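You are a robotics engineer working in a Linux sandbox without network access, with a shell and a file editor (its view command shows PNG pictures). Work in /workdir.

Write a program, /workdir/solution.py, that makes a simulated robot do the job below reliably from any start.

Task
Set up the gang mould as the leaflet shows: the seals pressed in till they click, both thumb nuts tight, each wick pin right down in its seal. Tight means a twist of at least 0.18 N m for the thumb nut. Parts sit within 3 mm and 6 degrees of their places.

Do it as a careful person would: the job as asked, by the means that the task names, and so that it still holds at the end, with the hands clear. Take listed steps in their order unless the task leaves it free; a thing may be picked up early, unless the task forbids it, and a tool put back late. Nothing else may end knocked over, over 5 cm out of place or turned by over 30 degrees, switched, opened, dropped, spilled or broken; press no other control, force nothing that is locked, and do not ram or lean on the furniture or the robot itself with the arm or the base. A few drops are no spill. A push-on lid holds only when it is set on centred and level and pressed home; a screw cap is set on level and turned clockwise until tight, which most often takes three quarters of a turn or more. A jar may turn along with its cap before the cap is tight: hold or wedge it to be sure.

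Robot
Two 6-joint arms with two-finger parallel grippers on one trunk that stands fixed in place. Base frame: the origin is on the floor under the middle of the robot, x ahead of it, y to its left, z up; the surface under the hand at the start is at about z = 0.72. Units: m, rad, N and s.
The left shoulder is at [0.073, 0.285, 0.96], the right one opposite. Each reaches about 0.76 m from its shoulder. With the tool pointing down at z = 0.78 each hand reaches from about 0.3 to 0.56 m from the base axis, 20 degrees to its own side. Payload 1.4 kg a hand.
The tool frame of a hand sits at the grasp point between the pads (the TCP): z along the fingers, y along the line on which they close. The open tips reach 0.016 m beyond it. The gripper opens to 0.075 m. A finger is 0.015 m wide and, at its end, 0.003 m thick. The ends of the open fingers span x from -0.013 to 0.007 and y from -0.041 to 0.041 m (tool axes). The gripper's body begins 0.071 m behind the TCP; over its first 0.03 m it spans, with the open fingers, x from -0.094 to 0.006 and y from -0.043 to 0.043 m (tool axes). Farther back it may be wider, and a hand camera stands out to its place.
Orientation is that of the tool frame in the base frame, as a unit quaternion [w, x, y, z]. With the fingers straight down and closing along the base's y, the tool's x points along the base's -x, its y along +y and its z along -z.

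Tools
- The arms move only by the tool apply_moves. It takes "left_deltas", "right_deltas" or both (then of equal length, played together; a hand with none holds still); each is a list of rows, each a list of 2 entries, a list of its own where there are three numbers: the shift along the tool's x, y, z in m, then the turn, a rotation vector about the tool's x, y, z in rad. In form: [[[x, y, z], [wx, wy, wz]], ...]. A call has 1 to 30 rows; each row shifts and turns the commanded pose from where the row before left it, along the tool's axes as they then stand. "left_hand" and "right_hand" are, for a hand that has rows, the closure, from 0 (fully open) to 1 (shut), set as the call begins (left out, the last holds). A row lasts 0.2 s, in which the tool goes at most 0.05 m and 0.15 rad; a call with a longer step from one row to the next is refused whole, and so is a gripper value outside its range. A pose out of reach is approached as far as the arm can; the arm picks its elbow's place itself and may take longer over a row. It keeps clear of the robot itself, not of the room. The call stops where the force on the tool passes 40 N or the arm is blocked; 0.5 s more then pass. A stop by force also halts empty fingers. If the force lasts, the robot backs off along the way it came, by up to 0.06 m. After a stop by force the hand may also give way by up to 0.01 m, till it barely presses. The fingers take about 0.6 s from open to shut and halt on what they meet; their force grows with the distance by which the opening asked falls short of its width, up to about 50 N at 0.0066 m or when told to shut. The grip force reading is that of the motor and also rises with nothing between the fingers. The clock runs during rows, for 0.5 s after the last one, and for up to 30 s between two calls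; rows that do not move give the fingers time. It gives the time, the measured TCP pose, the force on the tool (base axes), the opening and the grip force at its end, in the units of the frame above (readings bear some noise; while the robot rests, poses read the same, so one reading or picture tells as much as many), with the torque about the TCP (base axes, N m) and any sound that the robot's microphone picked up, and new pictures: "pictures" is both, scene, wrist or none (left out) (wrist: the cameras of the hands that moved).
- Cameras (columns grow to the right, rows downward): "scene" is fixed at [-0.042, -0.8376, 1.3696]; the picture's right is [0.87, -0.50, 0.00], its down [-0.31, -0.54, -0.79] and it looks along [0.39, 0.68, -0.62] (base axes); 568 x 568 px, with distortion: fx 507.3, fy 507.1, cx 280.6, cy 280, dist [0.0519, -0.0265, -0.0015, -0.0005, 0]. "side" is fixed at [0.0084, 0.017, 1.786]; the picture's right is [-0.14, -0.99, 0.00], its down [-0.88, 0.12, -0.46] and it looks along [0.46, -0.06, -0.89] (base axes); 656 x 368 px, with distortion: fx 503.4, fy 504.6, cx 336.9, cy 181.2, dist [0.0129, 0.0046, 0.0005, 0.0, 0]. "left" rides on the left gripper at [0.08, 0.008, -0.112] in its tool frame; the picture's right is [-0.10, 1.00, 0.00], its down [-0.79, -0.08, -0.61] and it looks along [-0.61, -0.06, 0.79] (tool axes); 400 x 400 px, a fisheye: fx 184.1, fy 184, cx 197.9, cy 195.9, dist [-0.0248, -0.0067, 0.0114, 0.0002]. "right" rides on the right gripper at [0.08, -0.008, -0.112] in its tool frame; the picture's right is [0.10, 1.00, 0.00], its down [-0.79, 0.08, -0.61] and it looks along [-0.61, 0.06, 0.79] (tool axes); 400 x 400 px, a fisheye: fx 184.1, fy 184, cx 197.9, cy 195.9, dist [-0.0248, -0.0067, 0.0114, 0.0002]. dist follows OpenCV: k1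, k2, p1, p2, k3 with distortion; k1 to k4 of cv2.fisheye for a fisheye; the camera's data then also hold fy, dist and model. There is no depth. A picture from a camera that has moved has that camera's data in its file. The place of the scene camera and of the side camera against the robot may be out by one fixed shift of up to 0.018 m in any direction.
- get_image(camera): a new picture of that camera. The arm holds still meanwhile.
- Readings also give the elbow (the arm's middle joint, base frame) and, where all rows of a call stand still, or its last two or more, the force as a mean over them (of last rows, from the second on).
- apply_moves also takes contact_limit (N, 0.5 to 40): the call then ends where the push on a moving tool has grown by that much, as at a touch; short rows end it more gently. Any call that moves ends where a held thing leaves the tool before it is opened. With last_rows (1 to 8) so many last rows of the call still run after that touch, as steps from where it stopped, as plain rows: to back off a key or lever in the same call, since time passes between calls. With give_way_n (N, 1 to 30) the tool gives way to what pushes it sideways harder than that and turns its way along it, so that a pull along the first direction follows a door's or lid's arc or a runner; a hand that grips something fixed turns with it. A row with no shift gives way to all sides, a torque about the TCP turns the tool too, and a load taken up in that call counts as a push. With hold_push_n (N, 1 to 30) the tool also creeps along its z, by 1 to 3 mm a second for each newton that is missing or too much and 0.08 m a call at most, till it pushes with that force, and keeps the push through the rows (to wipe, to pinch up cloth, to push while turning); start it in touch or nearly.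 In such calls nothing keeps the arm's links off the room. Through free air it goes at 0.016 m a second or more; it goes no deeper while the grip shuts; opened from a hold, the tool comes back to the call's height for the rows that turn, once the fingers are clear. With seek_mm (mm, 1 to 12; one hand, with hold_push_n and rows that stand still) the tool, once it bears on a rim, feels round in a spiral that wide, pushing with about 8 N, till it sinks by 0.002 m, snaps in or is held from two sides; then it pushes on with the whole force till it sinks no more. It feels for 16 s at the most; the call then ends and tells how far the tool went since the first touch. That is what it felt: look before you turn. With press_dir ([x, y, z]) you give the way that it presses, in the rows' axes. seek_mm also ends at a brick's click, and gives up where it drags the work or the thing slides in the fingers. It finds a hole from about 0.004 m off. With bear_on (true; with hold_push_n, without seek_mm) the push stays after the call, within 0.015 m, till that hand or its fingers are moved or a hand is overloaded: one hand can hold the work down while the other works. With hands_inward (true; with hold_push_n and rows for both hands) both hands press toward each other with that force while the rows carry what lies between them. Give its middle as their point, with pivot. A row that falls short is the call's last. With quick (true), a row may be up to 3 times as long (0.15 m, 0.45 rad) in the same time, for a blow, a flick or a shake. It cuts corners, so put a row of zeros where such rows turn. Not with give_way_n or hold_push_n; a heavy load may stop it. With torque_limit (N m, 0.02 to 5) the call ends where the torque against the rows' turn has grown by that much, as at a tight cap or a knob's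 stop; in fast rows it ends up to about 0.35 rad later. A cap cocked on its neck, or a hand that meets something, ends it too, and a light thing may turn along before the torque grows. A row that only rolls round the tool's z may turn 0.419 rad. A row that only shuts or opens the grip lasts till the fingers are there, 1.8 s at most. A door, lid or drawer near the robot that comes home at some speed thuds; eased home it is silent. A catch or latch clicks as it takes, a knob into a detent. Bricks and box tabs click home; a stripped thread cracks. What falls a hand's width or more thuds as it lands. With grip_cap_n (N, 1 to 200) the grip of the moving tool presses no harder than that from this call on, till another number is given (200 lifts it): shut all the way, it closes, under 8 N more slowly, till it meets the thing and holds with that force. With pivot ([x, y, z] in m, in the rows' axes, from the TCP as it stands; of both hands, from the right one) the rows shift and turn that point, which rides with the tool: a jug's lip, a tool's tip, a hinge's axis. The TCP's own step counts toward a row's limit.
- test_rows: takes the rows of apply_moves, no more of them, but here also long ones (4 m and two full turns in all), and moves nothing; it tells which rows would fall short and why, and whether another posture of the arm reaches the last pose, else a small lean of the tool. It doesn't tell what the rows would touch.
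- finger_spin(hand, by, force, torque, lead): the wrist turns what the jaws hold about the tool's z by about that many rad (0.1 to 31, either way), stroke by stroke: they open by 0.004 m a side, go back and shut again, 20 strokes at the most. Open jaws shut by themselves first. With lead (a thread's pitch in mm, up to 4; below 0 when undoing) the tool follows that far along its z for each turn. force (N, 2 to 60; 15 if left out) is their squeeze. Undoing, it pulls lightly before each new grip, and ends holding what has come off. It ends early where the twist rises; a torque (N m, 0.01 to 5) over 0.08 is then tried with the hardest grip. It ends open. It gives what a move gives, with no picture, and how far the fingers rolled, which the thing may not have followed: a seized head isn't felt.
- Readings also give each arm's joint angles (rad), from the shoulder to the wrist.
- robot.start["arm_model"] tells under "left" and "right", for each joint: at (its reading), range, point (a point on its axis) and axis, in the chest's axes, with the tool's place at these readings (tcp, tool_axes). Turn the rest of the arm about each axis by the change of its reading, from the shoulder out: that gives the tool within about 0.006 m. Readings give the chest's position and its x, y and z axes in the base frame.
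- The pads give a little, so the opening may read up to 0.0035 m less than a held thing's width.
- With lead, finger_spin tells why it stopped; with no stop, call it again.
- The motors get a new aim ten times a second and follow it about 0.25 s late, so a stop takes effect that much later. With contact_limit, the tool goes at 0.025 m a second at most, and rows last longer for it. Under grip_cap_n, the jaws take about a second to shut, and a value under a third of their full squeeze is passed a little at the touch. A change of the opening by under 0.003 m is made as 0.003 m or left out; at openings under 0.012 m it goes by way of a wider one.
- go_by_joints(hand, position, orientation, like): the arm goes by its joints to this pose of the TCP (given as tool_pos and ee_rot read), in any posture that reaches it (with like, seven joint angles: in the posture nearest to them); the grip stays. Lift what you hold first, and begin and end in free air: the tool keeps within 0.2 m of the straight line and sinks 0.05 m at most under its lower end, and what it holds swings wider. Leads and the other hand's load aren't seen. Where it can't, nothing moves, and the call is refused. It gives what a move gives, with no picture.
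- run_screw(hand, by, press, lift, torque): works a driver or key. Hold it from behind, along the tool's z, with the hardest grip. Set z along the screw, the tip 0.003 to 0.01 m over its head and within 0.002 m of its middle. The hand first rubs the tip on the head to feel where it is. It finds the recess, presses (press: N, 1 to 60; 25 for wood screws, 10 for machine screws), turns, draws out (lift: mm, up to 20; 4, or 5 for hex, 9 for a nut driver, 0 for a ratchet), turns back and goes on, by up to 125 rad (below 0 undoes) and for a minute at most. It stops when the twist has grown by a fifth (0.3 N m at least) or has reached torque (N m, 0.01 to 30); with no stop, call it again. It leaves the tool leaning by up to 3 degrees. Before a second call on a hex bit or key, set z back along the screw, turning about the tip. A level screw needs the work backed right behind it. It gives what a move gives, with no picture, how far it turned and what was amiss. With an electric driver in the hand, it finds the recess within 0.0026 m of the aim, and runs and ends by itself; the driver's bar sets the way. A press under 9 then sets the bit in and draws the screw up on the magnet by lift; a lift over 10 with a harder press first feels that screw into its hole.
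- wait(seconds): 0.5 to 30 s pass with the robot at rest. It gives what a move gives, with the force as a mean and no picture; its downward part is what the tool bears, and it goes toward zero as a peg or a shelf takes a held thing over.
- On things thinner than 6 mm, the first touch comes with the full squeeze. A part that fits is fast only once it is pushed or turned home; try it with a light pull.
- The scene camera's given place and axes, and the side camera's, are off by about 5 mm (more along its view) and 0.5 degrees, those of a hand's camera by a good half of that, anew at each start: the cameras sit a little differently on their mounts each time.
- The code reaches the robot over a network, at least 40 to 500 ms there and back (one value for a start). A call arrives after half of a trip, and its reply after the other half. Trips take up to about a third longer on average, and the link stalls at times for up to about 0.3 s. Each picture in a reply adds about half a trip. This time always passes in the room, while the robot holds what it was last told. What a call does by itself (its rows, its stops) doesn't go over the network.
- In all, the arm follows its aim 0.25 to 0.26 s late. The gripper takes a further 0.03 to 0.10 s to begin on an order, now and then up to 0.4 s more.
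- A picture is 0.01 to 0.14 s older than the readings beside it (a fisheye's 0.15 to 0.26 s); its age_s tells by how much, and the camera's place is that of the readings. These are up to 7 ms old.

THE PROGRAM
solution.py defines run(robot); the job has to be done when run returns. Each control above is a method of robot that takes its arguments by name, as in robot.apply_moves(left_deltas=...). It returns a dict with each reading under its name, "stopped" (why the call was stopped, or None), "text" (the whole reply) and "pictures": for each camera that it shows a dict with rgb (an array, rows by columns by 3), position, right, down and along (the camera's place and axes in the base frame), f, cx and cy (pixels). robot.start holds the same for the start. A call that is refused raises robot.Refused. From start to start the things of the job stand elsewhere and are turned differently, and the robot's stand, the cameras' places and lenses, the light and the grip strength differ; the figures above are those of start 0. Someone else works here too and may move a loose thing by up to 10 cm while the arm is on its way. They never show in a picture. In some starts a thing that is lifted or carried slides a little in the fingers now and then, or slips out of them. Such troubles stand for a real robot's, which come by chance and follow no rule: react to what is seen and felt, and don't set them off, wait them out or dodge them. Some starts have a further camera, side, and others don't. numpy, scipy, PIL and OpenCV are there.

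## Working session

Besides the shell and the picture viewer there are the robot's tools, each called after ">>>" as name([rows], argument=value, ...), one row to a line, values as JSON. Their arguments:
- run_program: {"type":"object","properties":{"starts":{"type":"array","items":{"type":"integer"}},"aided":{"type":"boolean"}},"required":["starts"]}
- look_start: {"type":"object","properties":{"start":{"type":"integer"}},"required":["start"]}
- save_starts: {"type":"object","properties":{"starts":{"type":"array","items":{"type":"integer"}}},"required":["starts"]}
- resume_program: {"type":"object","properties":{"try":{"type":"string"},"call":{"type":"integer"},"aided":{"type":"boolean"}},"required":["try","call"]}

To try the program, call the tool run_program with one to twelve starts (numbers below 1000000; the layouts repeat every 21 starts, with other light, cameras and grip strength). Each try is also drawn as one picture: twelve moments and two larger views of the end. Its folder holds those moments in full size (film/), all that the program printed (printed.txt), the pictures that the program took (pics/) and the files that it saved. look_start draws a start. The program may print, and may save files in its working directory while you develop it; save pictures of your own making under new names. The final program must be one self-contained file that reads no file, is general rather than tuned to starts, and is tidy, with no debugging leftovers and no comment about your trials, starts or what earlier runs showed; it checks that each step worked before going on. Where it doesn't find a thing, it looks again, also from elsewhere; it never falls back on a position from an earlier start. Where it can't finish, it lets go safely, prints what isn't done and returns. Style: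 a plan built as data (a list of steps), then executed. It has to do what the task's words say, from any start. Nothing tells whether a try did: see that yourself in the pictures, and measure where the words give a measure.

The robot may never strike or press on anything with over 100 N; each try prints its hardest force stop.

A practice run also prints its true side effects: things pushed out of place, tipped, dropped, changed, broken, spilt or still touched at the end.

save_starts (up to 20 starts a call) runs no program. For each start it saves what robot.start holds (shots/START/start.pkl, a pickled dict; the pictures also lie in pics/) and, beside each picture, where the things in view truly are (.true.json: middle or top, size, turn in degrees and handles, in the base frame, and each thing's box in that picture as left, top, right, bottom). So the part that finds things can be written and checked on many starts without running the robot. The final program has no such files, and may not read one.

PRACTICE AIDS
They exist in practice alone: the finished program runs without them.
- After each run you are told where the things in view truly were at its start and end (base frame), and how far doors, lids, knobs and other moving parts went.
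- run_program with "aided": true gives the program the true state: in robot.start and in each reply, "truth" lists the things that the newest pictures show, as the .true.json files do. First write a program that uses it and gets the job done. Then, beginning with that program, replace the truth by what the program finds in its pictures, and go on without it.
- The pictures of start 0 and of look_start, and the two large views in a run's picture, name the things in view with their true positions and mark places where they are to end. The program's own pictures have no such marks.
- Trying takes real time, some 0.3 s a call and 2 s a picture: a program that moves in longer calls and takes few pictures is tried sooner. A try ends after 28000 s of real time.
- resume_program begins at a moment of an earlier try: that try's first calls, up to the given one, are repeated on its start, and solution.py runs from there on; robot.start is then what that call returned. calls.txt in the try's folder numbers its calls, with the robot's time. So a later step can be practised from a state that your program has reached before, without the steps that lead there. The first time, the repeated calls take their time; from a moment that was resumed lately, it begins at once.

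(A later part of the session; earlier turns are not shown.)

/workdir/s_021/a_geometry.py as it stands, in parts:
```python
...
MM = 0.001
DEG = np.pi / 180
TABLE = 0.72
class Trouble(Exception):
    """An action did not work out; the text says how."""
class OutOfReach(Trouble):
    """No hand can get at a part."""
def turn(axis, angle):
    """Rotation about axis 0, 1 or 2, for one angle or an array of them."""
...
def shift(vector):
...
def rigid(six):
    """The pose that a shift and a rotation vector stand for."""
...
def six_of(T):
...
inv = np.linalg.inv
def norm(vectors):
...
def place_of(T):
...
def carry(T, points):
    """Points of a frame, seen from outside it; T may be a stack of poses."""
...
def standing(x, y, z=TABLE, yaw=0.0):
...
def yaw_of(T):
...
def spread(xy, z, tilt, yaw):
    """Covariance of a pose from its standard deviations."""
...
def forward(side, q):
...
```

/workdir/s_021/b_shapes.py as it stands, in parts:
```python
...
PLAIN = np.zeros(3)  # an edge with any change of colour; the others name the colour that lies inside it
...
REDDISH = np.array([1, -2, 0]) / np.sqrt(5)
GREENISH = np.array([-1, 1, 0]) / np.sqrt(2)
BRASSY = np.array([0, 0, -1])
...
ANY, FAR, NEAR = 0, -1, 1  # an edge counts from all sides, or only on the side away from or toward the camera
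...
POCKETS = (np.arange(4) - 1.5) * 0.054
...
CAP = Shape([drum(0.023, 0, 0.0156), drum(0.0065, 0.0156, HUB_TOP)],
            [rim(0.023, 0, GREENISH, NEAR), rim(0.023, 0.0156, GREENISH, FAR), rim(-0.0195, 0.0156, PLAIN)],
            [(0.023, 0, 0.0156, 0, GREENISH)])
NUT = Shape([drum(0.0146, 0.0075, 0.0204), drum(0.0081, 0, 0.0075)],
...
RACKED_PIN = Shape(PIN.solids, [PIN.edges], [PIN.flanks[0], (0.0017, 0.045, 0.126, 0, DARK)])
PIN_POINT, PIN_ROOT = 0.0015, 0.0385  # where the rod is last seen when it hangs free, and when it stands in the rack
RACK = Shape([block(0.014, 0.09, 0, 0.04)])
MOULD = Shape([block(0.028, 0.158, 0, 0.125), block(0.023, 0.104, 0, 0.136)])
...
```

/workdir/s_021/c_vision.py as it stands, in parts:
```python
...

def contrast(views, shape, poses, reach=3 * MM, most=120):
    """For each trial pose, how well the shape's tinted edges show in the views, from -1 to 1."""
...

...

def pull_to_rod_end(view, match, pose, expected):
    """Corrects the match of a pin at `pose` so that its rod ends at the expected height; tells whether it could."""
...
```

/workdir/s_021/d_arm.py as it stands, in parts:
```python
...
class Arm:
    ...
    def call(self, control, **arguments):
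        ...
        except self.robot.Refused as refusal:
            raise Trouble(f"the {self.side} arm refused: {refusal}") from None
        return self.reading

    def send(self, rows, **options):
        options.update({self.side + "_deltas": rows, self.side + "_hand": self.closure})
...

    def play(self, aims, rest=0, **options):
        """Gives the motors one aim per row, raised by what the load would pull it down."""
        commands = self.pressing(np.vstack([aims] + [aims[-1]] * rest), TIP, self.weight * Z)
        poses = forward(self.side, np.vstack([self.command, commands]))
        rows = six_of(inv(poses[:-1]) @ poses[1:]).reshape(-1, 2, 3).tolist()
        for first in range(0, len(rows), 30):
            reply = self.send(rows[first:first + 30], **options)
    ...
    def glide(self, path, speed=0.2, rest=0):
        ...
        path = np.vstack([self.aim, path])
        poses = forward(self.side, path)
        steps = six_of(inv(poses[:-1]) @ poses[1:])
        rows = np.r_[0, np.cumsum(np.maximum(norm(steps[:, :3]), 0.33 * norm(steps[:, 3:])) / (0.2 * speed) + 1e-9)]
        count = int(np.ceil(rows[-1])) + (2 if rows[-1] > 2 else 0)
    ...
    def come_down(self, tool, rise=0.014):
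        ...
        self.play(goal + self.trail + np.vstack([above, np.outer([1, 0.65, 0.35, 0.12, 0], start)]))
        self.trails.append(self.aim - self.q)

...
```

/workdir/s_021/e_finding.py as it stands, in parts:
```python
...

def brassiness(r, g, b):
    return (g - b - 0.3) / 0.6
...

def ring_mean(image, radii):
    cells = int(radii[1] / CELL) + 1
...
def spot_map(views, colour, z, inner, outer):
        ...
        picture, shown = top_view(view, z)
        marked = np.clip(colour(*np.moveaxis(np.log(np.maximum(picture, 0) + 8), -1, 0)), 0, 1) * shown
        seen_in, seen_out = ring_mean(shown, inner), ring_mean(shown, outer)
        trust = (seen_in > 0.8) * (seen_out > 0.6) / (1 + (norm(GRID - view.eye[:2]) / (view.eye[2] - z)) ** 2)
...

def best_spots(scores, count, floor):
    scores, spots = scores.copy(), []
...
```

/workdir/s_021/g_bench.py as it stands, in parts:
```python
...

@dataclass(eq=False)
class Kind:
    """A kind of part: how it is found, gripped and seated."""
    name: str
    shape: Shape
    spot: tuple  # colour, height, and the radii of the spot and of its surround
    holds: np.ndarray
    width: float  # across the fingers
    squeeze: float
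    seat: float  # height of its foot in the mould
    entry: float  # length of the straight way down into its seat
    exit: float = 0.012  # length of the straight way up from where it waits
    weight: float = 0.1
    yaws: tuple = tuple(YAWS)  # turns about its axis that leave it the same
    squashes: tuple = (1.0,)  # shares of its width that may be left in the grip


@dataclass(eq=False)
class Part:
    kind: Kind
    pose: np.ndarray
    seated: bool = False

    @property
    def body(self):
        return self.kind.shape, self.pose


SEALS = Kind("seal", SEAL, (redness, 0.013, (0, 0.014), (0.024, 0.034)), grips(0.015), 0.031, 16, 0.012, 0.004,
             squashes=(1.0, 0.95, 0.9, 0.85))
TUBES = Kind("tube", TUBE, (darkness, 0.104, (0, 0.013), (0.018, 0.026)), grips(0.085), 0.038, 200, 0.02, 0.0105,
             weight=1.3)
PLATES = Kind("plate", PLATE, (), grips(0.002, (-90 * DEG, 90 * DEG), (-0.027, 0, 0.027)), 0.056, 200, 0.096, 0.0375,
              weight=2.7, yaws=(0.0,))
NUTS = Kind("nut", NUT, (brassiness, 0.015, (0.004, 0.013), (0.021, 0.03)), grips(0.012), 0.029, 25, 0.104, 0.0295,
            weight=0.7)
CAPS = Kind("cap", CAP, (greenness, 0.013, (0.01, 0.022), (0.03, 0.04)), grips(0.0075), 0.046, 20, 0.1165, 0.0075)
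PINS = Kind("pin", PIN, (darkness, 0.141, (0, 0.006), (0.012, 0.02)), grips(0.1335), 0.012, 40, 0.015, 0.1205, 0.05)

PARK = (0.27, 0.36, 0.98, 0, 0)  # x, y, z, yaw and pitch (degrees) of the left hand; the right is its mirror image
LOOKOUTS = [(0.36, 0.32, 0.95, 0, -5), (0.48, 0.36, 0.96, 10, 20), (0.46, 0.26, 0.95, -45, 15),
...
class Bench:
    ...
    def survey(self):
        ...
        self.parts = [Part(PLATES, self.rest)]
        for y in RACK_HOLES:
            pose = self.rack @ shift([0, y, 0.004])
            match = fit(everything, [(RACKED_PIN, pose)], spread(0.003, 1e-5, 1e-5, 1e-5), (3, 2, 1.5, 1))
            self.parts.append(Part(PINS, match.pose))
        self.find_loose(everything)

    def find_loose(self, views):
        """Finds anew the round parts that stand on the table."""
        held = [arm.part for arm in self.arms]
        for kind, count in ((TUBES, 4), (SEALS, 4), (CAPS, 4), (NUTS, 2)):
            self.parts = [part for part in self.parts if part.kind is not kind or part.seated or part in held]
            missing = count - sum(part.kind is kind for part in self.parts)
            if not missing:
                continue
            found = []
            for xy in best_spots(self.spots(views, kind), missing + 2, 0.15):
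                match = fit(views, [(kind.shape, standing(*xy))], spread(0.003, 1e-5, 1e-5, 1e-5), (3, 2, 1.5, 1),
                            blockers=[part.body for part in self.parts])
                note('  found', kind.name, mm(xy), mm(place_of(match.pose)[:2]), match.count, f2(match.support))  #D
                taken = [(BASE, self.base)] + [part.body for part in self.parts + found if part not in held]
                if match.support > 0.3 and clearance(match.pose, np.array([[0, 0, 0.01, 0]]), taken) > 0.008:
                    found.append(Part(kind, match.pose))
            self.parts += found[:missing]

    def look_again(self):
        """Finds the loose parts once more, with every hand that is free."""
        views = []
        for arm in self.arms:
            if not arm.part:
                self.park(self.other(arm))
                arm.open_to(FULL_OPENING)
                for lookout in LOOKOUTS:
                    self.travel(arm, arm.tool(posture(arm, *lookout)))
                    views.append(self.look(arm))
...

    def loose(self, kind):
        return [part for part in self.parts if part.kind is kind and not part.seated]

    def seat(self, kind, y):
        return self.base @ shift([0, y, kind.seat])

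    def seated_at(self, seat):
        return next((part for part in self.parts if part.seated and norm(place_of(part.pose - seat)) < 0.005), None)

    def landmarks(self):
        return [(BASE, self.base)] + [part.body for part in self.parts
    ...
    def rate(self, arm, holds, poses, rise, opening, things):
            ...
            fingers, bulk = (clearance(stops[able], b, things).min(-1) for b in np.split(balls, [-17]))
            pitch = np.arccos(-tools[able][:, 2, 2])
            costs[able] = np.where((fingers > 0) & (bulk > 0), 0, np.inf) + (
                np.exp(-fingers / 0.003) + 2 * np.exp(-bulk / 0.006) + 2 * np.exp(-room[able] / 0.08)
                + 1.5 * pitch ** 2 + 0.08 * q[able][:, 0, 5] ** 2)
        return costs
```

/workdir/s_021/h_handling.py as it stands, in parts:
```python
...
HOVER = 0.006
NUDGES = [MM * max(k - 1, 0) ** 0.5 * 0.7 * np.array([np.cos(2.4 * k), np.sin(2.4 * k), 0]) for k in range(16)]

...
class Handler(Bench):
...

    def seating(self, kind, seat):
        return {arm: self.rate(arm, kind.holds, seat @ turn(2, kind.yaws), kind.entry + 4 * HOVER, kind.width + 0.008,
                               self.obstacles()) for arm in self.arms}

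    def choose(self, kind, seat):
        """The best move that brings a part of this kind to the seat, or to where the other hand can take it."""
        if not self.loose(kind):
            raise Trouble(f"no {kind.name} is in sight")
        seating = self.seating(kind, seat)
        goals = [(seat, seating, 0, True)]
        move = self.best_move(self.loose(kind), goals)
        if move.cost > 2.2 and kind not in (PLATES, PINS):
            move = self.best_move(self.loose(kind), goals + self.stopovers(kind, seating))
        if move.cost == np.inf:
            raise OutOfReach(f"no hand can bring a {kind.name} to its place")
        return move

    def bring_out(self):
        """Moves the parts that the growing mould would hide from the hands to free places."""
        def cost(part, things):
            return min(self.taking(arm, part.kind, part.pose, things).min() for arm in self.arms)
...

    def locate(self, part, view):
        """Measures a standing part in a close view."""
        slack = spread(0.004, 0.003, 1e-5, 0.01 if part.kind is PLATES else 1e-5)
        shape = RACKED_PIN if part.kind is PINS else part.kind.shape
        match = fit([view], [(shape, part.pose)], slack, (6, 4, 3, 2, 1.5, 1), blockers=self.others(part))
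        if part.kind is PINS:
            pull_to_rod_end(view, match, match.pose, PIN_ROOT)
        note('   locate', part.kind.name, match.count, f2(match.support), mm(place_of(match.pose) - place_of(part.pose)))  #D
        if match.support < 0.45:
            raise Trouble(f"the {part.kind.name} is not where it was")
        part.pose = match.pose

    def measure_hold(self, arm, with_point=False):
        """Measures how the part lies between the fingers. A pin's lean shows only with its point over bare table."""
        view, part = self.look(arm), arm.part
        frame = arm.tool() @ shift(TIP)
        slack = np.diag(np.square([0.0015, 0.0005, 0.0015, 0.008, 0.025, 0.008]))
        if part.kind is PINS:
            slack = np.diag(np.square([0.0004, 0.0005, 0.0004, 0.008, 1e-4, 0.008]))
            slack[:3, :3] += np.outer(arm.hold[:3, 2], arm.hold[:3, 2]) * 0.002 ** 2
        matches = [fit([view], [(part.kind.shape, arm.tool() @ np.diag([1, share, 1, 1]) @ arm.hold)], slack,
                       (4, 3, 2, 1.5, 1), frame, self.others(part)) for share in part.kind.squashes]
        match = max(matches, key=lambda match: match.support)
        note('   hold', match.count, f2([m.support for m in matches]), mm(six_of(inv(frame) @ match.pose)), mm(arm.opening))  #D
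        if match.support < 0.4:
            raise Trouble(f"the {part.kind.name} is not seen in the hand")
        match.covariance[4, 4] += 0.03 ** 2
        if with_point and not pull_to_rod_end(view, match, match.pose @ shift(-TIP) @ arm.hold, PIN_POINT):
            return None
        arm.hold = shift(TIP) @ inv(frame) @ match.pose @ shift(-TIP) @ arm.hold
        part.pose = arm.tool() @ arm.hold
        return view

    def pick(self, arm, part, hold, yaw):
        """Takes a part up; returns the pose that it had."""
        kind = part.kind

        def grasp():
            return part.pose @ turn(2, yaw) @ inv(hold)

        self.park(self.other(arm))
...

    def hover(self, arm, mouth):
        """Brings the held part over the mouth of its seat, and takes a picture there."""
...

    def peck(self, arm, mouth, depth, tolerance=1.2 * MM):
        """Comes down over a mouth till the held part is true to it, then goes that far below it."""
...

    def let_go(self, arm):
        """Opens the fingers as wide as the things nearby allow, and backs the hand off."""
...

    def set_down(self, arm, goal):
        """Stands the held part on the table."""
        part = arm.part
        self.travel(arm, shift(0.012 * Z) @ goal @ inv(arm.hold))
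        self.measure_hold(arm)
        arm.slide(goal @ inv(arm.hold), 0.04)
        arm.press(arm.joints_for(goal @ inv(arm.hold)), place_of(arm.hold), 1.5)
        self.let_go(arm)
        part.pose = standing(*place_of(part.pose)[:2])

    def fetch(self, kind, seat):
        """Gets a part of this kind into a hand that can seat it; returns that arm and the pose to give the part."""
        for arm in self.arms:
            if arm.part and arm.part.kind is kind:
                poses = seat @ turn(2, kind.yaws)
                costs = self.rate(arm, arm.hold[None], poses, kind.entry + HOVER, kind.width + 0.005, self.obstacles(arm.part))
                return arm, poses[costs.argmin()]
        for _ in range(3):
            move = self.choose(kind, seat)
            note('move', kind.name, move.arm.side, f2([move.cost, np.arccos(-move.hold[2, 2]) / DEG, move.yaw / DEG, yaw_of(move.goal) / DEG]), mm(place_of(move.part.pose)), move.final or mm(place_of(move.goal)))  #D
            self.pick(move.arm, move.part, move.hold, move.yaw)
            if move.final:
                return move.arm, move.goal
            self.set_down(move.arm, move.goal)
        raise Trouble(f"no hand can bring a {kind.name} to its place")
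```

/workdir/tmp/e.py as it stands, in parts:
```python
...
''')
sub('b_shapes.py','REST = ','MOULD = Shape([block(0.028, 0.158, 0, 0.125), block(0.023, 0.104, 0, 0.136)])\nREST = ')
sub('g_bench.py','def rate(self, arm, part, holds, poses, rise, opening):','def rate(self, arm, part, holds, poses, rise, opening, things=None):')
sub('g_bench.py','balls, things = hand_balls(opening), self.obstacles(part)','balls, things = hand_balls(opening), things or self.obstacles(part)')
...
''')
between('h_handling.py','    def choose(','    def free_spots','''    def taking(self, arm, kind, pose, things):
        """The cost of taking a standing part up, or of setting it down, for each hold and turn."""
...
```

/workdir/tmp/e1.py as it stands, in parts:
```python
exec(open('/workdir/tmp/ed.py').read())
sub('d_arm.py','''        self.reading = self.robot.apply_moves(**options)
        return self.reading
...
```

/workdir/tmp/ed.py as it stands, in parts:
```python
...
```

```bash
cd /workdir && sed -i 's/for name,S in dict(.*)\.items():/for name,S in dict(g132=cap(u(-2,3,-1)),near=cap(u(-2,3,-1),PLAIN,FAR),near2=cap(u(-2,3,-1),PLAIN,FAR,.0229),near3=cap(u(-2,3,-1),-DARK,FAR),near4=cap(u(-3,5,-2),PLAIN,FAR)).items():/' tmp/capres3.py && python tmp/capres3.py
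```

```text
g132 {'table': ([0.64, 0.81, 0.92], [-0.31, 1.16]), 'held': ([0.45, 0.57, 0.73], [0.38, 0.66]), 'seen': ([0.61, 0.76, 0.8], [-0.8, 0.5]), 'pin': ([0.83, 0.86, 0.9], [-1.3, 1.16])}
near {'table': ([0.58, 0.79, 0.93], [-0.29, 1.04]), 'held': ([0.35, 0.61, 0.86], [0.12, 0.8]), 'seen': ([0.55, 0.68, 0.84], [-0.67, 0.56]), 'pin': ([0.83, 0.85, 0.9], [-0.8, 1.1])}
near2 {'table': ([0.63, 0.8, 0.94], [0.0, 1.03]), 'held': ([0.33, 0.61, 0.87], [0.31, 0.78]), 'seen': ([0.57, 0.69, 0.84], [-0.36, 0.55]), 'pin': ([0.83, 0.85, 0.91], [-0.49, 1.11])}
near3 {'table': ([0.6, 0.79, 0.93], [-0.29, 1.04]), 'held': ([0.32, 0.56, 0.84], [0.09, 0.81]), 'seen': ([0.55, 0.61, 0.84], [-0.67, 0.54]), 'pin': ([0.82, 0.85, 0.9], [-0.8, 1.1])}
near4 {'table': ([0.56, 0.79, 0.93], [-0.26, 1.03]), 'held': ([0.33, 0.67, 0.86], [0.15, 0.81]), 'seen': ([0.59, 0.74, 0.87], [-0.64, 0.53]), 'pin': ([0.85, 0.87, 0.91], [-0.75, 1.11])}
```

```bash
cd /workdir && cat > tmp/e22.py <<'EOF'
exec(open('/workdir/tmp/ed.py').read())
# shapes
sub('b_shapes.py','GREENISH = np.array([-1, 1, 0]) / np.sqrt(2)','GREENISH = np.array([-3, 5, -2]) / np.sqrt(38)')
sub('b_shapes.py','''            [rim(0.023, 0, GREENISH, NEAR), rim(0.023, 0.0156, GREENISH, FAR), rim(-0.0195, 0.0156, PLAIN)],
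            [(0.023, 0, 0.0156, 0, GREENISH)])''','''            [rim(0.0229, 0, GREENISH, NEAR), rim(0.0229, 0.0156, GREENISH, FAR), rim(-0.0195, 0.0156, PLAIN, FAR)],
            [(0.0229, 0, 0.0156, 0, GREENISH)])''')
sub('b_shapes.py','''PIN_POINT, PIN_ROOT = 0.0015, 0.0385  # where the rod is last seen when it hangs free, and when it stands in the rack
''','''PIN_POINT = 0.0015  # the height at which the rod is last seen
''')
# vision
sub('c_vision.py','''def contrast(''','''def best_fit(view, bodies, covariance, frame, blockers, leaps):
    """Fits the likeliest of some (shape, pose) pairs; if none fits well, begins anew after each leap in `frame`."""
    def best(starts):
        return max((fit([view], [(shape, start @ inv(frame) @ pose)], covariance, (4, 3, 2, 1.5, 1), start, blockers)
                    for start, (shape, pose) in product(starts, bodies)), key=lambda match: match.support)

    near = best([frame])
    far = best(frame @ leaps) if near.support < 0.68 else near
    return far if far.support > near.support + 0.2 else near


def contrast(''')
between('c_vision.py','def pull_to_rod_end(',None,'''def pull_to_rod_end(view, match, pose):
    """Corrects the match of a pin at `pose` so that its rod ends where it is seen to; returns by how much."""
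    ends = (rod_end(view, pose, PIN_POINT + guess) for guess in (0, 0.03, -0.03))
    seen = next((end for end in ends if end is not None), None)
    if seen is None:
        return np.inf
    end, axis = carry(pose, PIN_POINT * Z), pose[:3, 2]
    ray = (end - view.eye) / norm(end - view.eye)
    normal = axis - (axis @ ray) * ray
    slope = (np.array([normal, np.cross(end - place_of(match.pose), normal)]) @ match.pose[:3, :3]).ravel()
    gain = match.covariance @ slope / (slope @ match.covariance @ slope + (0.4 * MM * norm(normal)) ** 2)
    match.pose = match.pose @ rigid(gain * (normal @ axis) * (seen - PIN_POINT))
    return abs(seen - PIN_POINT)


''')
# arm
sub('d_arm.py','''            raise Trouble(f"the {self.side} arm refused: {refusal}") from None
''','''            raise Trouble(f"the {self.side} arm refused: {refusal}") from None
        if self.part and "heard: snap" in self.reading["text"]:
            self.part.clicked = True
''')
sub('d_arm.py','''        poses = forward(self.side, np.vstack([self.command, commands]))
        rows = six_of(inv(poses[:-1]) @ poses[1:]).reshape(-1, 2, 3).tolist()
''','''        stops = np.vstack([self.command, commands])
        steps = self.steps(stops) / (3 if options.get("quick") else 1)
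        counts = np.maximum(norm(steps[:, :3]) / 0.048, norm(steps[:, 3:]) / 0.145).astype(int) + 1
        stops = np.vstack([stops[0]] + [np.linspace(a, b, n + 1)[1:] for a, b, n in zip(stops, stops[1:], counts)])
        rows = self.steps(stops).reshape(-1, 2, 3).tolist()
''')
sub('d_arm.py','''    def play(self''','''    def steps(self, path):
        """The shifts and turns of the tool from each posture of a path to the next."""
        poses = forward(self.side, path)
        return six_of(inv(poses[:-1]) @ poses[1:])

    def play(self''')
sub('d_arm.py','''        poses = forward(self.side, path)
        steps = six_of(inv(poses[:-1]) @ poses[1:])
        rows = np.r_''','''        steps = self.steps(path)
        rows = np.r_''')
sub('d_arm.py','self.trails.append(self.aim - self.q)','self.trails.append(np.clip(self.aim - self.q, -0.03, 0.03))')
EOF
python tmp/e22.py; python - <<'EOF'
import pickle,glob,numpy as np
exec(open('/workdir/tmp/core.py').read())
class Any:
    def __setstate__(s,d): s.__dict__=d
def _rebuild(n): return type(n,(),{})()
class U(pickle.Unpickler):
    def persistent_load(s,i): return _rebuild if i[-1]=='_rebuild' else None
T=[]
for f in glob.glob('/workdir/runs/021*/ck/*'):
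    n,job=U(open(f,'rb')).load()
    for a in job.arms: T+=a.trails
T=np.unique(np.array(T),axis=0); print(len(T)); print(np.percentile(T,[0,1,50,99,100],axis=0))
EOF
```

```text
430
[[-0.0091 -0.0244 -0.0603 -0.0278 -0.0142 -0.0211]
 [-0.0073 -0.0198 -0.037  -0.0228 -0.012  -0.0174]
 [-0.0016  0.0047  0.0021 -0.0024  0.0015 -0.0041]
 [ 0.0093  0.0202  0.036   0.0216  0.0105  0.0024]
 [ 0.0117  0.0233  0.049   0.0361  0.016   0.0041]]
```

```bash
cd /workdir && python - <<'EOF'
exec(open('/workdir/tmp/ed.py').read())
sub('d_arm.py','self.trails.append(np.clip(self.aim - self.q, -0.03, 0.03))','self.trails.append(self.aim - self.q)')
EOF
cat > tmp/check_test.py <<'EOF'
exec(open('/workdir/tmp/core.py').read())
KD=dict(seal=SEALS,tube=TUBES,nut=NUTS,cap=CAPS,pin=PINS,plate=PLATES); H=dict(seal=.01,tube=.09,nut=.014,cap=.01,pin=.137,plate=.008)
LEAPS=shift(np.array(list(product((-6,0,6),(-6,0,6),(0,7,14))))*MM)
R={};A={}
for run in sys.argv[1:]:
    D=loadd(run); L=open(run+'/notes.txt').read().split('\n')
    for i,l in enumerate(L):
        w=l.split()
        if w[:1]==['look']: look=int(w[1])
        if w[:1]==['seen']:
            kn=w[1]; kind=KD[kn]; v=D[look]; tip=carry(v.tool,TIP+[0,0,.04])
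            ys=dict(plate=[0],nut=POSTS).get(kn,POCKETS); seats=[v.base@shift([0,y,kind.seat]) for y in ys]
            order=np.argsort([norm((place_of(s)-tip)[:2]) for s in seats])
            for rank,k in enumerate(order[:3]):
                seat=seats[k]; there=[p for n,p in v.parts if n==kn and norm(place_of(p-seat))<.005]
                if rank and there: continue
                others=[(SH[n],p) for n,p in v.parts if not any(p is t for t in there)]; frame=seat@shift(H[kn]*Z)
                m=best_fit(v,[(kind.shape,seat)],spread(.002,.002,.03,1e-5),frame,others,LEAPS); off=six_of(inv(frame)@m.pose)
                (A if rank else R).setdefault(kn,[]).append((m.support,m.count,norm(off[:3])*1e3,norm(off[3:])*1e3,off[2]*1e3))
                if not rank and (m.support<.55 or norm(off[:3])>.003): print(run[-2:],look,kn,m.count,f2(m.support),mm(off))
for k in R:
    r=np.array(R[k]); print(k,len(r),'support',f2(np.percentile(r[:,0],[0,10,50])),'off',f2(np.percentile(r[:,2],[50,90,100])),'tilt',f2(np.percentile(r[:,3],[50,90,100])))
    if k in A: a=np.array(A[k]); a=a[a[:,1]>12]; print('    absent',len(a),f2(np.percentile(a[:,0],[50,90,100])))
EOF
time python tmp/check_test.py runs/021_start*
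```

```text
69 328 nut 67 0.54 [0.2, -0.0, 0.1, 4.2, 0.4, 0.0]
69 556 pin 36 0.94 [3.7, 3.9, 13.0, -10.6, 1.8, -0.0]
75 621 pin 26 0.54 [0.4, -1.2, -1.0, 0.5, -1.5, -0.0]
77 329 nut 66 0.52 [0.5, 0.2, 0.6, 12.4, 18.3, 0.0]
79 532 pin 34 0.85 [5.6, 8.7, 9.0, 4.2, 6.3, -0.0]
seal 38 support [0.56, 0.6, 0.7] off [1.23, 2.13, 2.41] tilt [6.04, 12.43, 19.3]
    absent 35 [0.34, 0.5, 0.68]
tube 36 support [0.8, 0.84, 0.89] off [1.01, 1.98, 2.58] tilt [8.5, 13.68, 32.88]
    absent 36 [0.34, 0.41, 0.53]
plate 9 support [0.77, 0.8, 0.97] off [1.21, 1.61, 1.98] tilt [12.26, 14.42, 16.88]
nut 17 support [0.52, 0.58, 0.68] off [0.81, 1.49, 1.54] tilt [10.26, 24.08, 24.63]Traceback (most recent call last):
  File "/workdir/tmp/check_test.py", line 23, in <module>
    if k in A: a=np.array(A[k]); a=a[a[:,1]>12]; print('    absent',len(a),f2(np.percentile(a[:,0],[50,90,100])))
                                                                              ~~~~~~~~~~~~~^^^^^^^^^^^^^^^^^^^^
    return _quantile_unchecked(
        a, q, axis, out, overwrite_input, method, keepdims, weights)
    return _ureduce(a,
                    func=_quantile_ureduce_func,
    ...<5 lines>...
                    overwrite_input=overwrite_input,
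                    method=method)
    r = func(a, **kwargs)
    result = _quantile(arr,
                       quantiles=q,
    ...<2 lines>...
                       out=out,
                       weights=wgt)
    slices_having_nans = np.isnan(arr[-1, ...])
                                  ~~~^^^^^^^^^
IndexError: index -1 is out of bounds for axis 0 with size 0

real	1m14.569s
user	1m14.509s
sys	0m0.140s
```

```bash
cd /workdir && python - <<'EOF'
s=open('tmp/check_test.py').read()
s=s.replace("(m.support,m.count,","(m.support,m.count,").replace("off[2]*1e3))","off[2]*1e3,colour(v,kind,m.pose@shift(-H[kn]*Z))))")
s=s.replace("R={};A={}","""R={};A={}
def colour(v,kind,pose):
    if not kind.spot: return 1
    c,h,inner,_=kind.spot
    pts=np.vstack([rim(r,h,PLAIN)[:,:3] for r in np.linspace(inner[0]+.001,inner[1],4)]); px=v.project(carry(pose,pts)); ok=v.shows(px)
    return np.clip(c(*np.log(np.maximum(v.sample(px[None])[0],0)+8).T),0,1)[ok].sum()/(ok.sum()+1)""")
s=s[:s.index("for k in R:")]+"""for k in R:
    r=np.array(R[k]); print(k,len(r),'support',f2(np.percentile(r[:,0],[0,10,50])),'off',f2(np.percentile(r[:,2],[50,90,100])),'tilt',f2(np.percentile(r[:,3],[50,90,100])),'colour',f2(np.percentile(r[:,5],[0,10,50])))
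    a=np.array(A.get(k,np.zeros((0,6)))); a=a[a[:,1]>12]
    if len(a): print('    absent',len(a),f2(np.percentile(a[:,0],[50,90,100])),'colour',f2(np.percentile(a[:,5],[50,90,100])))
"""
open('tmp/check_test.py','w').write(s)
EOF
time python tmp/check_test.py runs/021_start*
```

```text
69 328 nut 67 0.54 [0.2, -0.0, 0.1, 4.2, 0.4, 0.0]
69 556 pin 36 0.94 [3.7, 3.9, 13.0, -10.6, 1.8, -0.0]
75 621 pin 26 0.54 [0.4, -1.2, -1.0, 0.5, -1.5, -0.0]
77 329 nut 66 0.52 [0.5, 0.2, 0.6, 12.4, 18.3, 0.0]
79 532 pin 34 0.85 [5.6, 8.7, 9.0, 4.2, 6.3, -0.0]
seal 38 support [0.56, 0.6, 0.7] off [1.23, 2.13, 2.41] tilt [6.04, 12.43, 19.3] colour [0.38, 0.7, 0.96]
    absent 35 [0.34, 0.5, 0.68] colour [0.0, 0.0, 0.0]
tube 36 support [0.8, 0.84, 0.89] off [1.01, 1.98, 2.58] tilt [8.5, 13.68, 32.88] colour [0.66, 0.83, 0.99]
    absent 36 [0.34, 0.41, 0.53] colour [0.02, 0.32, 0.66]
plate 9 support [0.77, 0.8, 0.97] off [1.21, 1.61, 1.98] tilt [12.26, 14.42, 16.88] colour [1.0, 1.0, 1.0]
nut 17 support [0.52, 0.58, 0.68] off [0.81, 1.49, 1.54] tilt [10.26, 24.08, 24.63] colour [0.4, 0.4, 0.49]
cap 32 support [0.57, 0.75, 0.88] off [1.03, 1.42, 2.62] tilt [9.76, 15.37, 23.19] colour [0.49, 0.6, 0.82]
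    absent 32 [0.13, 0.19, 0.22] colour [0.0, 0.01, 0.02]
pin 24 support [0.54, 0.62, 0.77] off [1.89, 2.83, 14.11] tilt [3.6, 10.15, 11.32] colour [0.91, 0.94, 0.95]
    absent 27 [0.35, 0.47, 0.54] colour [0.04, 0.34, 0.44]
real	1m13.048s
user	1m13.018s
sys	0m0.136s
```

```bash
cd /workdir && cat > tmp/e23.py <<'EOF'
exec(open('/workdir/tmp/ed.py').read())
# ---- finding
sub('e_finding.py','''def brassiness(''','''def blueness(r, g, b):
    return (b - r - 0.1) / 0.3


def brassiness(''')
sub('e_finding.py','''def ring_mean(''','''def share_of(colour, pixels):
    """How far RGB values have one of the colours above, from 0 to 1."""
    return np.clip(colour(*np.moveaxis(np.log(np.maximum(pixels, 0) + 8), -1, 0)), 0, 1)


def ring_mean(''')
sub('e_finding.py','''        marked = np.clip(colour(*np.moveaxis(np.log(np.maximum(picture, 0) + 8), -1, 0)), 0, 1) * shown
''','''        marked = share_of(colour, picture) * shown
''')
sub('e_finding.py','''def best_spots(''','''def spot_share(view, pose, colour, z, inner, _):
    """How much of the spot on a part at that pose has its colour in a view."""
    points = np.vstack([rim(radius, z, PLAIN)[:, :3] for radius in np.linspace(inner[0] + MM, inner[1], 4)])
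    pixels = view.project(carry(pose, points))
    shown = view.shows(pixels)
    return share_of(colour, view.sample(pixels[None])[0])[shown].sum() / (shown.sum() + 1)


def best_spots(''')
# ---- bench
between('g_bench.py','@dataclass(eq=False)\nclass Kind','PARK =','''@dataclass(eq=False)
class Kind:
    """A kind of part: how it is found, gripped and seated."""
    name: str
    count: int
    shape: Shape
    spot: tuple  # colour, height, and the radii of the spot and of its surround
    holds: np.ndarray
    width: float  # across the fingers
    squeeze: float
    seat: float  # height of its foot in the mould
    entry: float  # length of the straight way down into its seat
    exit: float = 0.012  # length of the straight way up from where it waits
    foot: float = 0.0  # height of its foot while it waits
    weight: float = 0.1
    yaws: tuple = tuple(YAWS)  # turns about its axis that leave it the same
    squashes: tuple = (1.0,)  # shares of its width that may be left in the grip


@dataclass(eq=False)
class Part:
    kind: Kind
    pose: np.ndarray
    home: np.ndarray = None  # where it was taken from
    seat: np.ndarray = None  # where it has been brought
    clicked: bool = False
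    seated: bool = False

    @property
    def body(self):
        return self.kind.shape, self.pose


SEALS = Kind("seal", 4, SEAL, (redness, 0.013, (0, 0.014), (0.024, 0.034)), grips(0.015),
             width=0.031, squeeze=16, seat=0.012, entry=0.004, squashes=(1.0, 0.95, 0.9, 0.85))
TUBES = Kind("tube", 4, TUBE, (darkness, 0.104, (0, 0.013), (0.018, 0.026)), grips(0.085),
             width=0.038, squeeze=200, seat=0.02, entry=0.0105, weight=1.3)
PLATES = Kind("plate", 1, PLATE, (blueness, 0.008, (0, 0.025), ()), grips(0, (-90 * DEG, 90 * DEG), (-0.027, 0, 0.027)),
              width=0.056, squeeze=200, seat=0.096, entry=0.0375, foot=PLATE_REST - TABLE, weight=2.7, yaws=(0.0,))
NUTS = Kind("nut", 2, NUT, (brassiness, 0.015, (0.004, 0.013), (0.021, 0.03)), grips(0.012),
            width=0.029, squeeze=25, seat=0.104, entry=0.0295, weight=0.7)
CAPS = Kind("cap", 4, CAP, (greenness, 0.013, (0.01, 0.022), (0.03, 0.04)), grips(0.0075),
            width=0.046, squeeze=20, seat=0.1165, entry=0.0075, squashes=(1.0, 0.97, 0.94))
PINS = Kind("pin", 4, PIN, (darkness, 0.141, (0, 0.006), (0.012, 0.02)), grips(0.1315),
            width=0.012, squeeze=200, seat=0.015, entry=0.1205, exit=0.05, foot=0.004)
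KINDS = (PLATES, PINS, TUBES, SEALS, CAPS, NUTS)

''')
between('g_bench.py','        for y in RACK_HOLES:','    def look_again','''        for y in RACK_HOLES:
            self.parts.append(Part(PINS, self.match(everything, PINS, self.rack @ shift([0, y, PINS.foot])).pose))
        self.find_loose(everything)

    def match(self, views, kind, pose, rise=1e-5, scales=(3, 2, 1.5, 1), blockers=()):
        """Fits a part that stands upright near a pose; `rise` is how far its height may be out."""
        shape = RACKED_PIN if kind is PINS else kind.shape
        slack = spread(0.004, rise, 1e-5, 0.015 if kind is PLATES else 1e-5)
        return fit(views, [(shape, pose)], slack, scales, blockers=blockers)

    def missing(self, kind):
        return kind.count - sum(part.kind is kind for part in self.parts)

    def find_loose(self, views):
        """Finds the parts that are missing, and anew those that stand free on the table."""
        held = [arm.part for arm in self.arms]
        for kind in KINDS:
            self.parts = [part for part in self.parts
                          if part.kind is not kind or kind.foot or part.seat is not None or part in held]
            missing, found = self.missing(kind), []
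            if not missing:
                continue
            guesses = [find_plate(views)] if kind is PLATES else [
                standing(*xy, TABLE + kind.foot) for xy in best_spots(self.spots(views, kind), missing + 2, 0.15)]
            for guess in guesses:
                match = self.match(views, kind, guess, blockers=[part.body for part in self.parts])
                note('  found', kind.name, mm(place_of(guess)[:2]), mm(place_of(match.pose)[:2]), match.count, f2(match.support))  #D
                taken = [(BASE, self.base)] + [part.body for part in self.parts + found if part not in held]
                if match.support > 0.3 and clearance(match.pose, np.array([[0, 0, 0.01, 0]]), taken) > 0.008:
                    found.append(Part(kind, match.pose))
            self.parts += found[:missing]

''')
between('g_bench.py','    def loose(self','    def landmarks','''    def loose(self, kind):
        return [part for part in self.parts if part.kind is kind and part.seat is None]

    def seat(self, kind, y):
        return self.base @ shift([0, y, kind.seat])

    def brought_to(self, seat):
        return next((part for part in self.parts if part.seat is not None and np.allclose(part.seat, seat)), None)

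''')
sub('g_bench.py','''            pitch = np.arccos(-tools[able][:, 2, 2])
''','''            pitch, backward = np.arccos(-tools[able][:, 2, 2]), np.maximum(tools[able][:, 2, 0], 0)
''')
sub('g_bench.py','+ 1.5 * pitch ** 2 + 0.08','+ 1.5 * pitch ** 2 + 5 * backward + 0.08')
# ---- handling
between('h_handling.py','    def choose(self','    def bring_out','''    def choose(self, kind, seat):
        """The best move that brings a part of this kind to the seat, or to where the other hand can take it."""
        astray = self.brought_to(seat)
        parts = [astray] if astray else self.loose(kind)
        if not parts:
            raise Trouble(f"no {kind.name} is in sight")
        seating = self.seating(kind, seat, astray)
        goals = [(seat, seating, 0, True)]
        move = self.best_move(parts, goals)
        if move.cost > 2.2 and not kind.foot and not astray:
            move = self.best_move(parts, goals + self.stopovers(kind, seating))
        if move.cost == np.inf:
            raise OutOfReach(f"no hand can bring a {kind.name} to its place")
        return move

''')
sub('h_handling.py','''    def seating(self, kind, seat):
        return {arm: self.rate(arm, kind.holds, seat @ turn(2, kind.yaws), kind.entry + 4 * HOVER, kind.width + 0.008,
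                               self.obstacles()) for arm in self.arms}
''','''    def seating(self, kind, seat, part=None):
        """For each arm, the cost of seating a part for each hold and turn."""
        return {arm: self.rate(arm, kind.holds, seat @ turn(2, kind.yaws), kind.entry + 4 * HOVER, kind.width + 0.008,
                               self.obstacles(part)) for arm in self.arms}
''')
between('h_handling.py','    def locate(self','    def hover(self','''    def locate(self, part, view):
        """Measures a standing part in a close view."""
        rise = 0.0012 if part.kind is PINS or part.seated else 0.003
        match = self.match([view], part.kind, part.pose, rise, (6, 4, 3, 2, 1.5, 1), self.others(part))
        note('   locate', part.kind.name, match.count, f2(match.support), mm(place_of(match.pose) - place_of(part.pose)))  #D
        if match.support < 0.42:
            self.lose(part)
            raise Trouble(f"the {part.kind.name} is not where it was")
        part.pose = match.pose

    def lose(self, part):
        """Forgets where a part is. One that had been brought to a seat will be looked for there first."""
        if part.seat is None:
            self.parts.remove(part)
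        else:
            part.pose, part.seated = part.seat, False

    def measure_hold(self, arm, with_point=False):
        """Measures how the part lies between the fingers; returns the view.

        A pin's lean shows only with its point over bare table; None is returned till it is known well.
        """
        view, part = self.look(arm), arm.part
        frame, up = arm.tool() @ shift(TIP), arm.hold[:3, 2]
        slack = np.diag(np.square([0.0015, 0.0005, 0.0015, 0.008, 0.025, 0.008]))
        if part.kind is PINS:
            slack = np.diag(np.square([0.0004, 0.0005, 0.0004, 0.008, 1e-4, 0.008]))
            slack[:3, :3] += np.outer(up, up) * 0.002 ** 2
        slides = rigid([[*(sideways * np.cross(Y, up) - down * up), 0, tilt, 0]
                        for down, sideways, tilt in (SLIDES[:4] if part.kind is PINS else SLIDES)])
        bodies = [(part.kind.shape, arm.tool() @ np.diag([1, share, 1, 1]) @ arm.hold) for share in part.kind.squashes]
        match = best_fit(view, bodies, slack, frame, self.others(part), slides)
        note('   hold', match.count, f2(match.support), mm(six_of(inv(frame) @ match.pose)), mm(arm.opening), 'tip', mm(carry(inv(arm.hold), TIP)))  #D
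        if match.support < 0.3 and part.kind is not PINS:
            raise Trouble(f"the {part.kind.name} is not seen in the hand")
        match.covariance[4, 4] += 0.05 ** 2
        correction = pull_to_rod_end(view, match, match.pose @ shift(-TIP) @ arm.hold) if with_point else 0
        if correction < np.inf:
            arm.hold = shift(TIP) @ inv(frame) @ match.pose @ shift(-TIP) @ arm.hold
            part.pose = arm.tool() @ arm.hold
        return view if correction < 0.008 else None

    def take_hold(self, arm, kind, tool):
        """Shuts the fingers on a part; tells whether they have it by the right width."""
        for rise in (0, 0.003):
            arm.settle(shift(rise * Z) @ tool)
            arm.grip(kind.squeeze)
            note('   gripped', mm(arm.opening), arm.reading[arm.side + '_grasp_force'])  #D
            if arm.opening < kind.width + 0.001:
                return arm.opening > kind.width - 0.006
            arm.open_to(kind.width + 0.02)
            arm.send([STILL] * 2)
        return False

    def lift(self, arm):
        """Takes the held part straight up from where it waited, or out of its seat."""
        part, rise = arm.part, arm.part.kind.exit
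        if part.seat is not None:
            rise = part.seat[2, 3] + part.kind.entry + 2 * HOVER - (arm.tool() @ arm.hold)[2, 3]
        arm.slide(shift(max(rise, 0) * Z) @ arm.tool())

    def pick(self, arm, part, hold, yaw):
        """Takes a part up."""
        kind = part.kind

        def grasp():
            return part.pose @ turn(2, yaw) @ inv(hold)

        self.park(self.other(arm))
        arm.open_to(kind.width + (0.02 if part.seat is None else 0.012))
        self.travel(arm, grasp() @ shift(-BACK_OFF * Z))
        for _ in range(2):
            self.locate(part, self.look(arm))
            arm.slide(grasp())
        if not self.take_hold(arm, kind, grasp()):
            self.lose(part)
            raise Trouble(f"the fingers missed the {kind.name}")
        arm.part, arm.hold = part, hold @ shift(six_of(inv(arm.tool() @ hold) @ part.pose @ turn(2, yaw))[:3])
        arm.hold[1, 3], arm.weight = hold[1, 3], kind.weight
        if part.seat is None:
            part.home = part.pose @ turn(2, yaw)
        self.lift(arm)
        self.measure_hold(arm)

''')
sub('h_handling.py','''NUDGES =''','''SLIDES = [(down * MM, sideways * MM, tilt) for tilt, sideways, down in product((0, -0.1, 0.1), (0, -4, 4), (0, 4, 8, -4))]
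NUDGES =''')
between('h_handling.py','    def peck(self','    def let_go','''    def offset(self, arm, pose):
        """Where the held part's foot is, seen from a place."""
        return place_of(arm.tool() @ arm.hold - pose)

    def peck(self, arm, mouth, depth):
        """Comes down over a mouth till the held part is true to it, then goes that far below it."""
        for _ in range(4):
            arm.come_down(shift(HOVER * Z) @ mouth @ inv(arm.hold))
            miss = self.offset(arm, shift(HOVER * Z) @ mouth)
            note('   over', mm(miss), mm(six_of(inv(mouth) @ arm.tool() @ arm.hold)[3:]))  #D
            if norm(miss * [1, 1, 0.3]) < 0.0013:
                break
        if miss[2] > 0.006:
            raise Trouble(f"something is in the way of the {arm.part.kind.name}")
        arm.go_on_down(shift(-depth * Z) @ mouth @ inv(arm.hold))

    def is_down(self, arm, pose, height, aside=0.006):
        """Whether the held part's foot is below that height over a place, and not beside it."""
        offset = self.offset(arm, pose)
        note('   at', mm(offset), mm((arm.tool() @ arm.hold)[:2, 2]), arm.reading[arm.side + '_wrist_force'], mm(arm.opening), 'need', mm(height))  #D
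        return offset[2] < height and norm(offset[:2]) < aside

    def enter(self, arm, mouth, bite):
        """Gets the held part's foot that far into the mouth of its seat, trying ever farther from the middle."""
        self.hover(arm, mouth)
        for number, nudge in enumerate(NUDGES, 1):
            self.peck(arm, shift(nudge) @ mouth, 0.004)
            sunk = shift(nudge + (self.offset(arm, mouth)[2] - 0.002) * Z) @ mouth
            arm.wiggle(arm.joints_for(sunk @ inv(arm.hold)), place_of(arm.hold), 2.2, 1.2)
            if self.is_down(arm, mouth, -bite):
                return
            if number % 3 == 0:
                arm.come_down(shift(2 * HOVER * Z) @ mouth @ inv(arm.hold))
                self.measure_hold(arm)
        raise Trouble(f"the {arm.part.kind.name} does not go into its place")

''')
between('h_handling.py','    def set_down(self',None,'''    def set_down(self, arm, goal):
        """Stands the held part on the table or on its rest."""
        part = arm.part
        self.travel(arm, shift(0.012 * Z) @ goal @ inv(arm.hold))
        with suppress(Trouble):
            self.measure_hold(arm)
        arm.slide(goal @ inv(arm.hold), 0.04)
        arm.press(arm.joints_for(goal @ inv(arm.hold)), place_of(arm.hold), 1.5 + arm.weight)
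        self.let_go(arm)
        part.pose = standing(*place_of(part.pose)[:2], TABLE + part.kind.foot, yaw_of(goal) * (part.kind is PLATES))

    def fetch(self, kind, seat):
        """Gets a part of this kind into a hand that can seat it; returns that arm and the pose to give the part."""
        for arm in self.arms:
            if arm.part:
                poses = seat @ turn(2, kind.yaws)
                costs = self.rate(arm, arm.hold[None], poses, kind.entry + HOVER, kind.width + 0.005, self.obstacles(arm.part))
                return arm, poses[costs.argmin()]
        for _ in range(3):
            move = self.choose(kind, seat)
            note('move', kind.name, move.arm.side, f2([move.cost, np.arccos(-move.hold[2, 2]) / DEG, move.yaw / DEG, yaw_of(move.goal) / DEG]), mm(place_of(move.part.pose)), move.final or mm(place_of(move.goal)))  #D
            self.pick(move.arm, move.part, move.hold, move.yaw)
            if move.final:
                return move.arm, move.goal
            self.set_down(move.arm, move.goal)
        raise Trouble(f"no hand can bring a {kind.name} to its place")


''')
EOF
python tmp/e23.py; grep -h '   at' runs/021_start{64,81,72,79,67,75,77,69}/notes.txt | python -c "
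import sys,re,numpy as np
A=np.array([eval(re.search(r'\[.*?\]',l).group())+[float(l.split()[-1])] for l in sys.stdin])
for lo,hi in ((8,14),(26,30.5),(34,40),(42,47),(52,58)):
    a=A[(A[:,3]>lo)&(A[:,3]<hi)]; print(lo,len(a),np.round(np.percentile(np.hypot(a[:,0],a[:,1]),[50,90,97,100]),1))
"; awk '/^move plate/{f=1} /^move cap/{f=0} f' runs/021_start79/notes.txt | grep -v twist | cut -c1-130 | head -90
```

```text
8 73 [ 4.1 11.3 18.5 20.1]
26 223 [1.3 2.5 3.3 4.8]
34 102 [0.9 1.6 1.9 2.8]
42 96 [0.9 1.7 2.2 2.5]
52 46 [1.6 2.4 2.6 2.8]
move plate left [0.24, 5.0, 0.0, -2.02] [288.0, 22.0, 732.0] True
   look 226 (604, 0.84, [1.3, 0.9, -2.1])
   locate plate 177 0.99 [-0.4, -0.2, -1.6]
   look 228 (259, 0.85, [-0.5, 0.6, 0.7])
   locate plate 129 0.95 [-0.9, 1.1, 1.5]
   settle 2 [0.1, -0.5, 0.1]
   gripped 55.7 54.2
   look 234 (296, 0.89, [-0.5, 0.4, -0.1])
   hold 108 [0.96] [-0.1, 0.0, 0.1, 0.8, 4.1, 2.0] 55.7
   look 236 (358, 0.83, [-1.6, -0.2, -1.0])
   hold 111 [0.96] [0.1, -0.0, 0.6, 2.3, 4.8, -0.1] 55.7
   look 239 None
   hold 111 [0.94] [-0.1, 0.0, -0.1, 0.1, 0.9, -0.2] 55.7
   over [0.2, -0.5, 7.1] [0.7, -9.0, 3.7]
   at [0.6, -0.5, -2.5] [-0.8, -3.6] [-1.2, 1.5, -2.0] 55.7
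   at [-0.8, 2.0, -8.5] [10.3, -7.0] [-7.1, 5.8, -4.1] 55.7
   at [-1.5, 1.3, 17.0] [8.6, -8.3] [-4.8, 3.3, -2.9] 55.7
   at [-2.2, 0.1, 5.6] [5.7, -8.3] [-6.2, 6.1, -2.5] 55.7
   at [-0.6, 0.9, -0.2] [3.4, -2.4] [3.0, -3.2, -2.0] 55.7
   let go 20.0 [13.9, 12.4, 10.9, 9.5, 8.0, 6.5]
   look 252 (215, 0.81, [0.5, 0.1, 1.5])
  seen plate 127 1.0 [-0.1, 0.5, 0.2, 9.3, -23.2, 0.0]
== ck 252 t 463.9 lay_plate
move nut right [0.19, 5.0, -20.0, 27.98] [348.0, -203.5, 720.0] True
   look 255 (268, 0.92, [-0.7, -2.0, 0.6])
   locate nut 66 0.89 [-0.7, -0.6, 0.7]
   look 257 (152, 0.83, [-0.4, 0.0, -0.5])
   locate nut 66 0.83 [0.8, -1.3, -1.7]
   settle 1 [-0.5, -0.1, -0.5]
   gripped 28.9 21.0
   look 262 (166, 0.84, [0.8, -0.9, -0.5])
   hold 41 [0.88] [0.0, -0.0, 0.1, -1.5, 4.6, 0.1] 28.9
   look 265 (382, 0.93, [-1.6, 0.0, 0.6])
   hold 42 [0.81] [-0.5, -0.0, 0.7, -1.2, 0.2, 0.1] 28.9
   over [0.2, -0.3, 8.8] [-3.1, -1.0, -0.1]
   at [0.9, 0.0, -3.4] [-2.3, 2.1] [-0.6, -0.5, 0.2] 28.9
   at [-0.3, 0.3, -11.7] [3.8, 1.5] [-0.4, -0.4, -0.7] 28.9
   at [0.2, -0.4, 10.2] [3.9, 1.5] [-2.4, -1.8, -0.9] 28.7
   at [0.7, -0.4, 6.2] [-3.5, -2.0] [-6.3, -2.5, 0.6] 28.5
   let go 20.0 [12.2, 13.2, 14.3, 15.4, 14.2, 12.7]
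stroke right 0.72 37 0.0
   look 277 (186, 0.95, [-0.6, -1.7, 0.6])
   look 279 (134, 0.97, [0.4, -0.4, -0.5])
   ! 321 stopped in row 12 (right hand): the held thing left the tool; the commanded pose is now the measured one
   ! 323 stopped in row 10 (right hand): the held thing left the tool; the commanded pose is now the measured one
   ! 327 stopped in row 3 (right hand): the torque grew by the amount asked; the commanded pose is now the measured one
   ! 331 stopped in row 3 (right hand): the torque grew by the amount asked; the commanded pose is now the measured one
   look 334 (173, 0.95, [-0.9, 0.7, 0.6])
  seen nut 66 0.73 [-0.3, -0.9, 0.6, 27.1, 9.1, 0.0]
== ck 334 t 674.8 fasten_nut
move nut right [1.44, 35.0, -10.0, 47.98] [440.3, -224.4, 720.0] True
   look 336 (165, 0.78, [1.1, 0.5, 0.9])
   locate nut 75 0.89 [-1.0, -1.6, -0.1]
   look 338 (96, 0.96, [0.3, 0.2, -0.3])
   locate nut 77 0.77 [1.1, 0.4, 0.1]
   settle 3 [0.9, 0.7, -0.7]
   gripped 28.7 21.4
   look 345 (78, 0.91, [-0.1, -0.4, 0.1])
   hold 52 [0.79] [0.4, -0.1, 0.1, 1.1, -8.7, -0.7] 28.7
   look 348 (208, 0.91, [-0.5, 0.7, -1.8])
   hold 52 [0.79] [0.0, 0.1, 0.0, 0.2, 4.7, -0.1] 28.7
   over [1.4, 0.6, 11.7] [2.1, -7.7, -0.9]
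   over [1.0, -0.7, 9.4] [-0.2, -3.8, -2.5]
   over [0.8, -0.9, 5.7] [-1.3, -2.0, 3.8]
   at [0.5, -0.8, -1.8] [-6.4, -2.3] [1.1, 1.6, -0.4] 28.7
   at [-1.7, -0.3, -8.6] [-0.9, -0.9] [1.7, 0.3, 0.4] 28.7
   at [-1.0, -1.0, 9.3] [0.1, -3.2] [-5.0, -5.6, -1.5] 28.7
   at [-1.9, 0.6, 7.0] [-2.5, -8.4] [2.9, 3.1, 2.1] 28.7
   let go 20.0 [15.8, 15.8, 14.6, 13.1, 11.6, 10.1]
stroke left 0.7 37 0.0
   look 363 (228, 0.79, [-0.3, 0.2, 2.2])
   look 365 (186, 0.85, [0.2, -0.3, -0.4])
   ! 405 stopped in row 8 (left hand): the torque grew by the amount asked; the commanded pose is now the measured one
   ! 409 stopped in row 9 (left hand): the torque grew by the amount asked; the commanded pose is now the measured one
   look 412 (232, 0.79, [-0.1, -0.9, -0.8])
  seen nut 66 0.77 [0.1, 0.1, 0.5, 6.4, -23.1, -0.0]
== ck 412 t 880.7 fasten_nut
```

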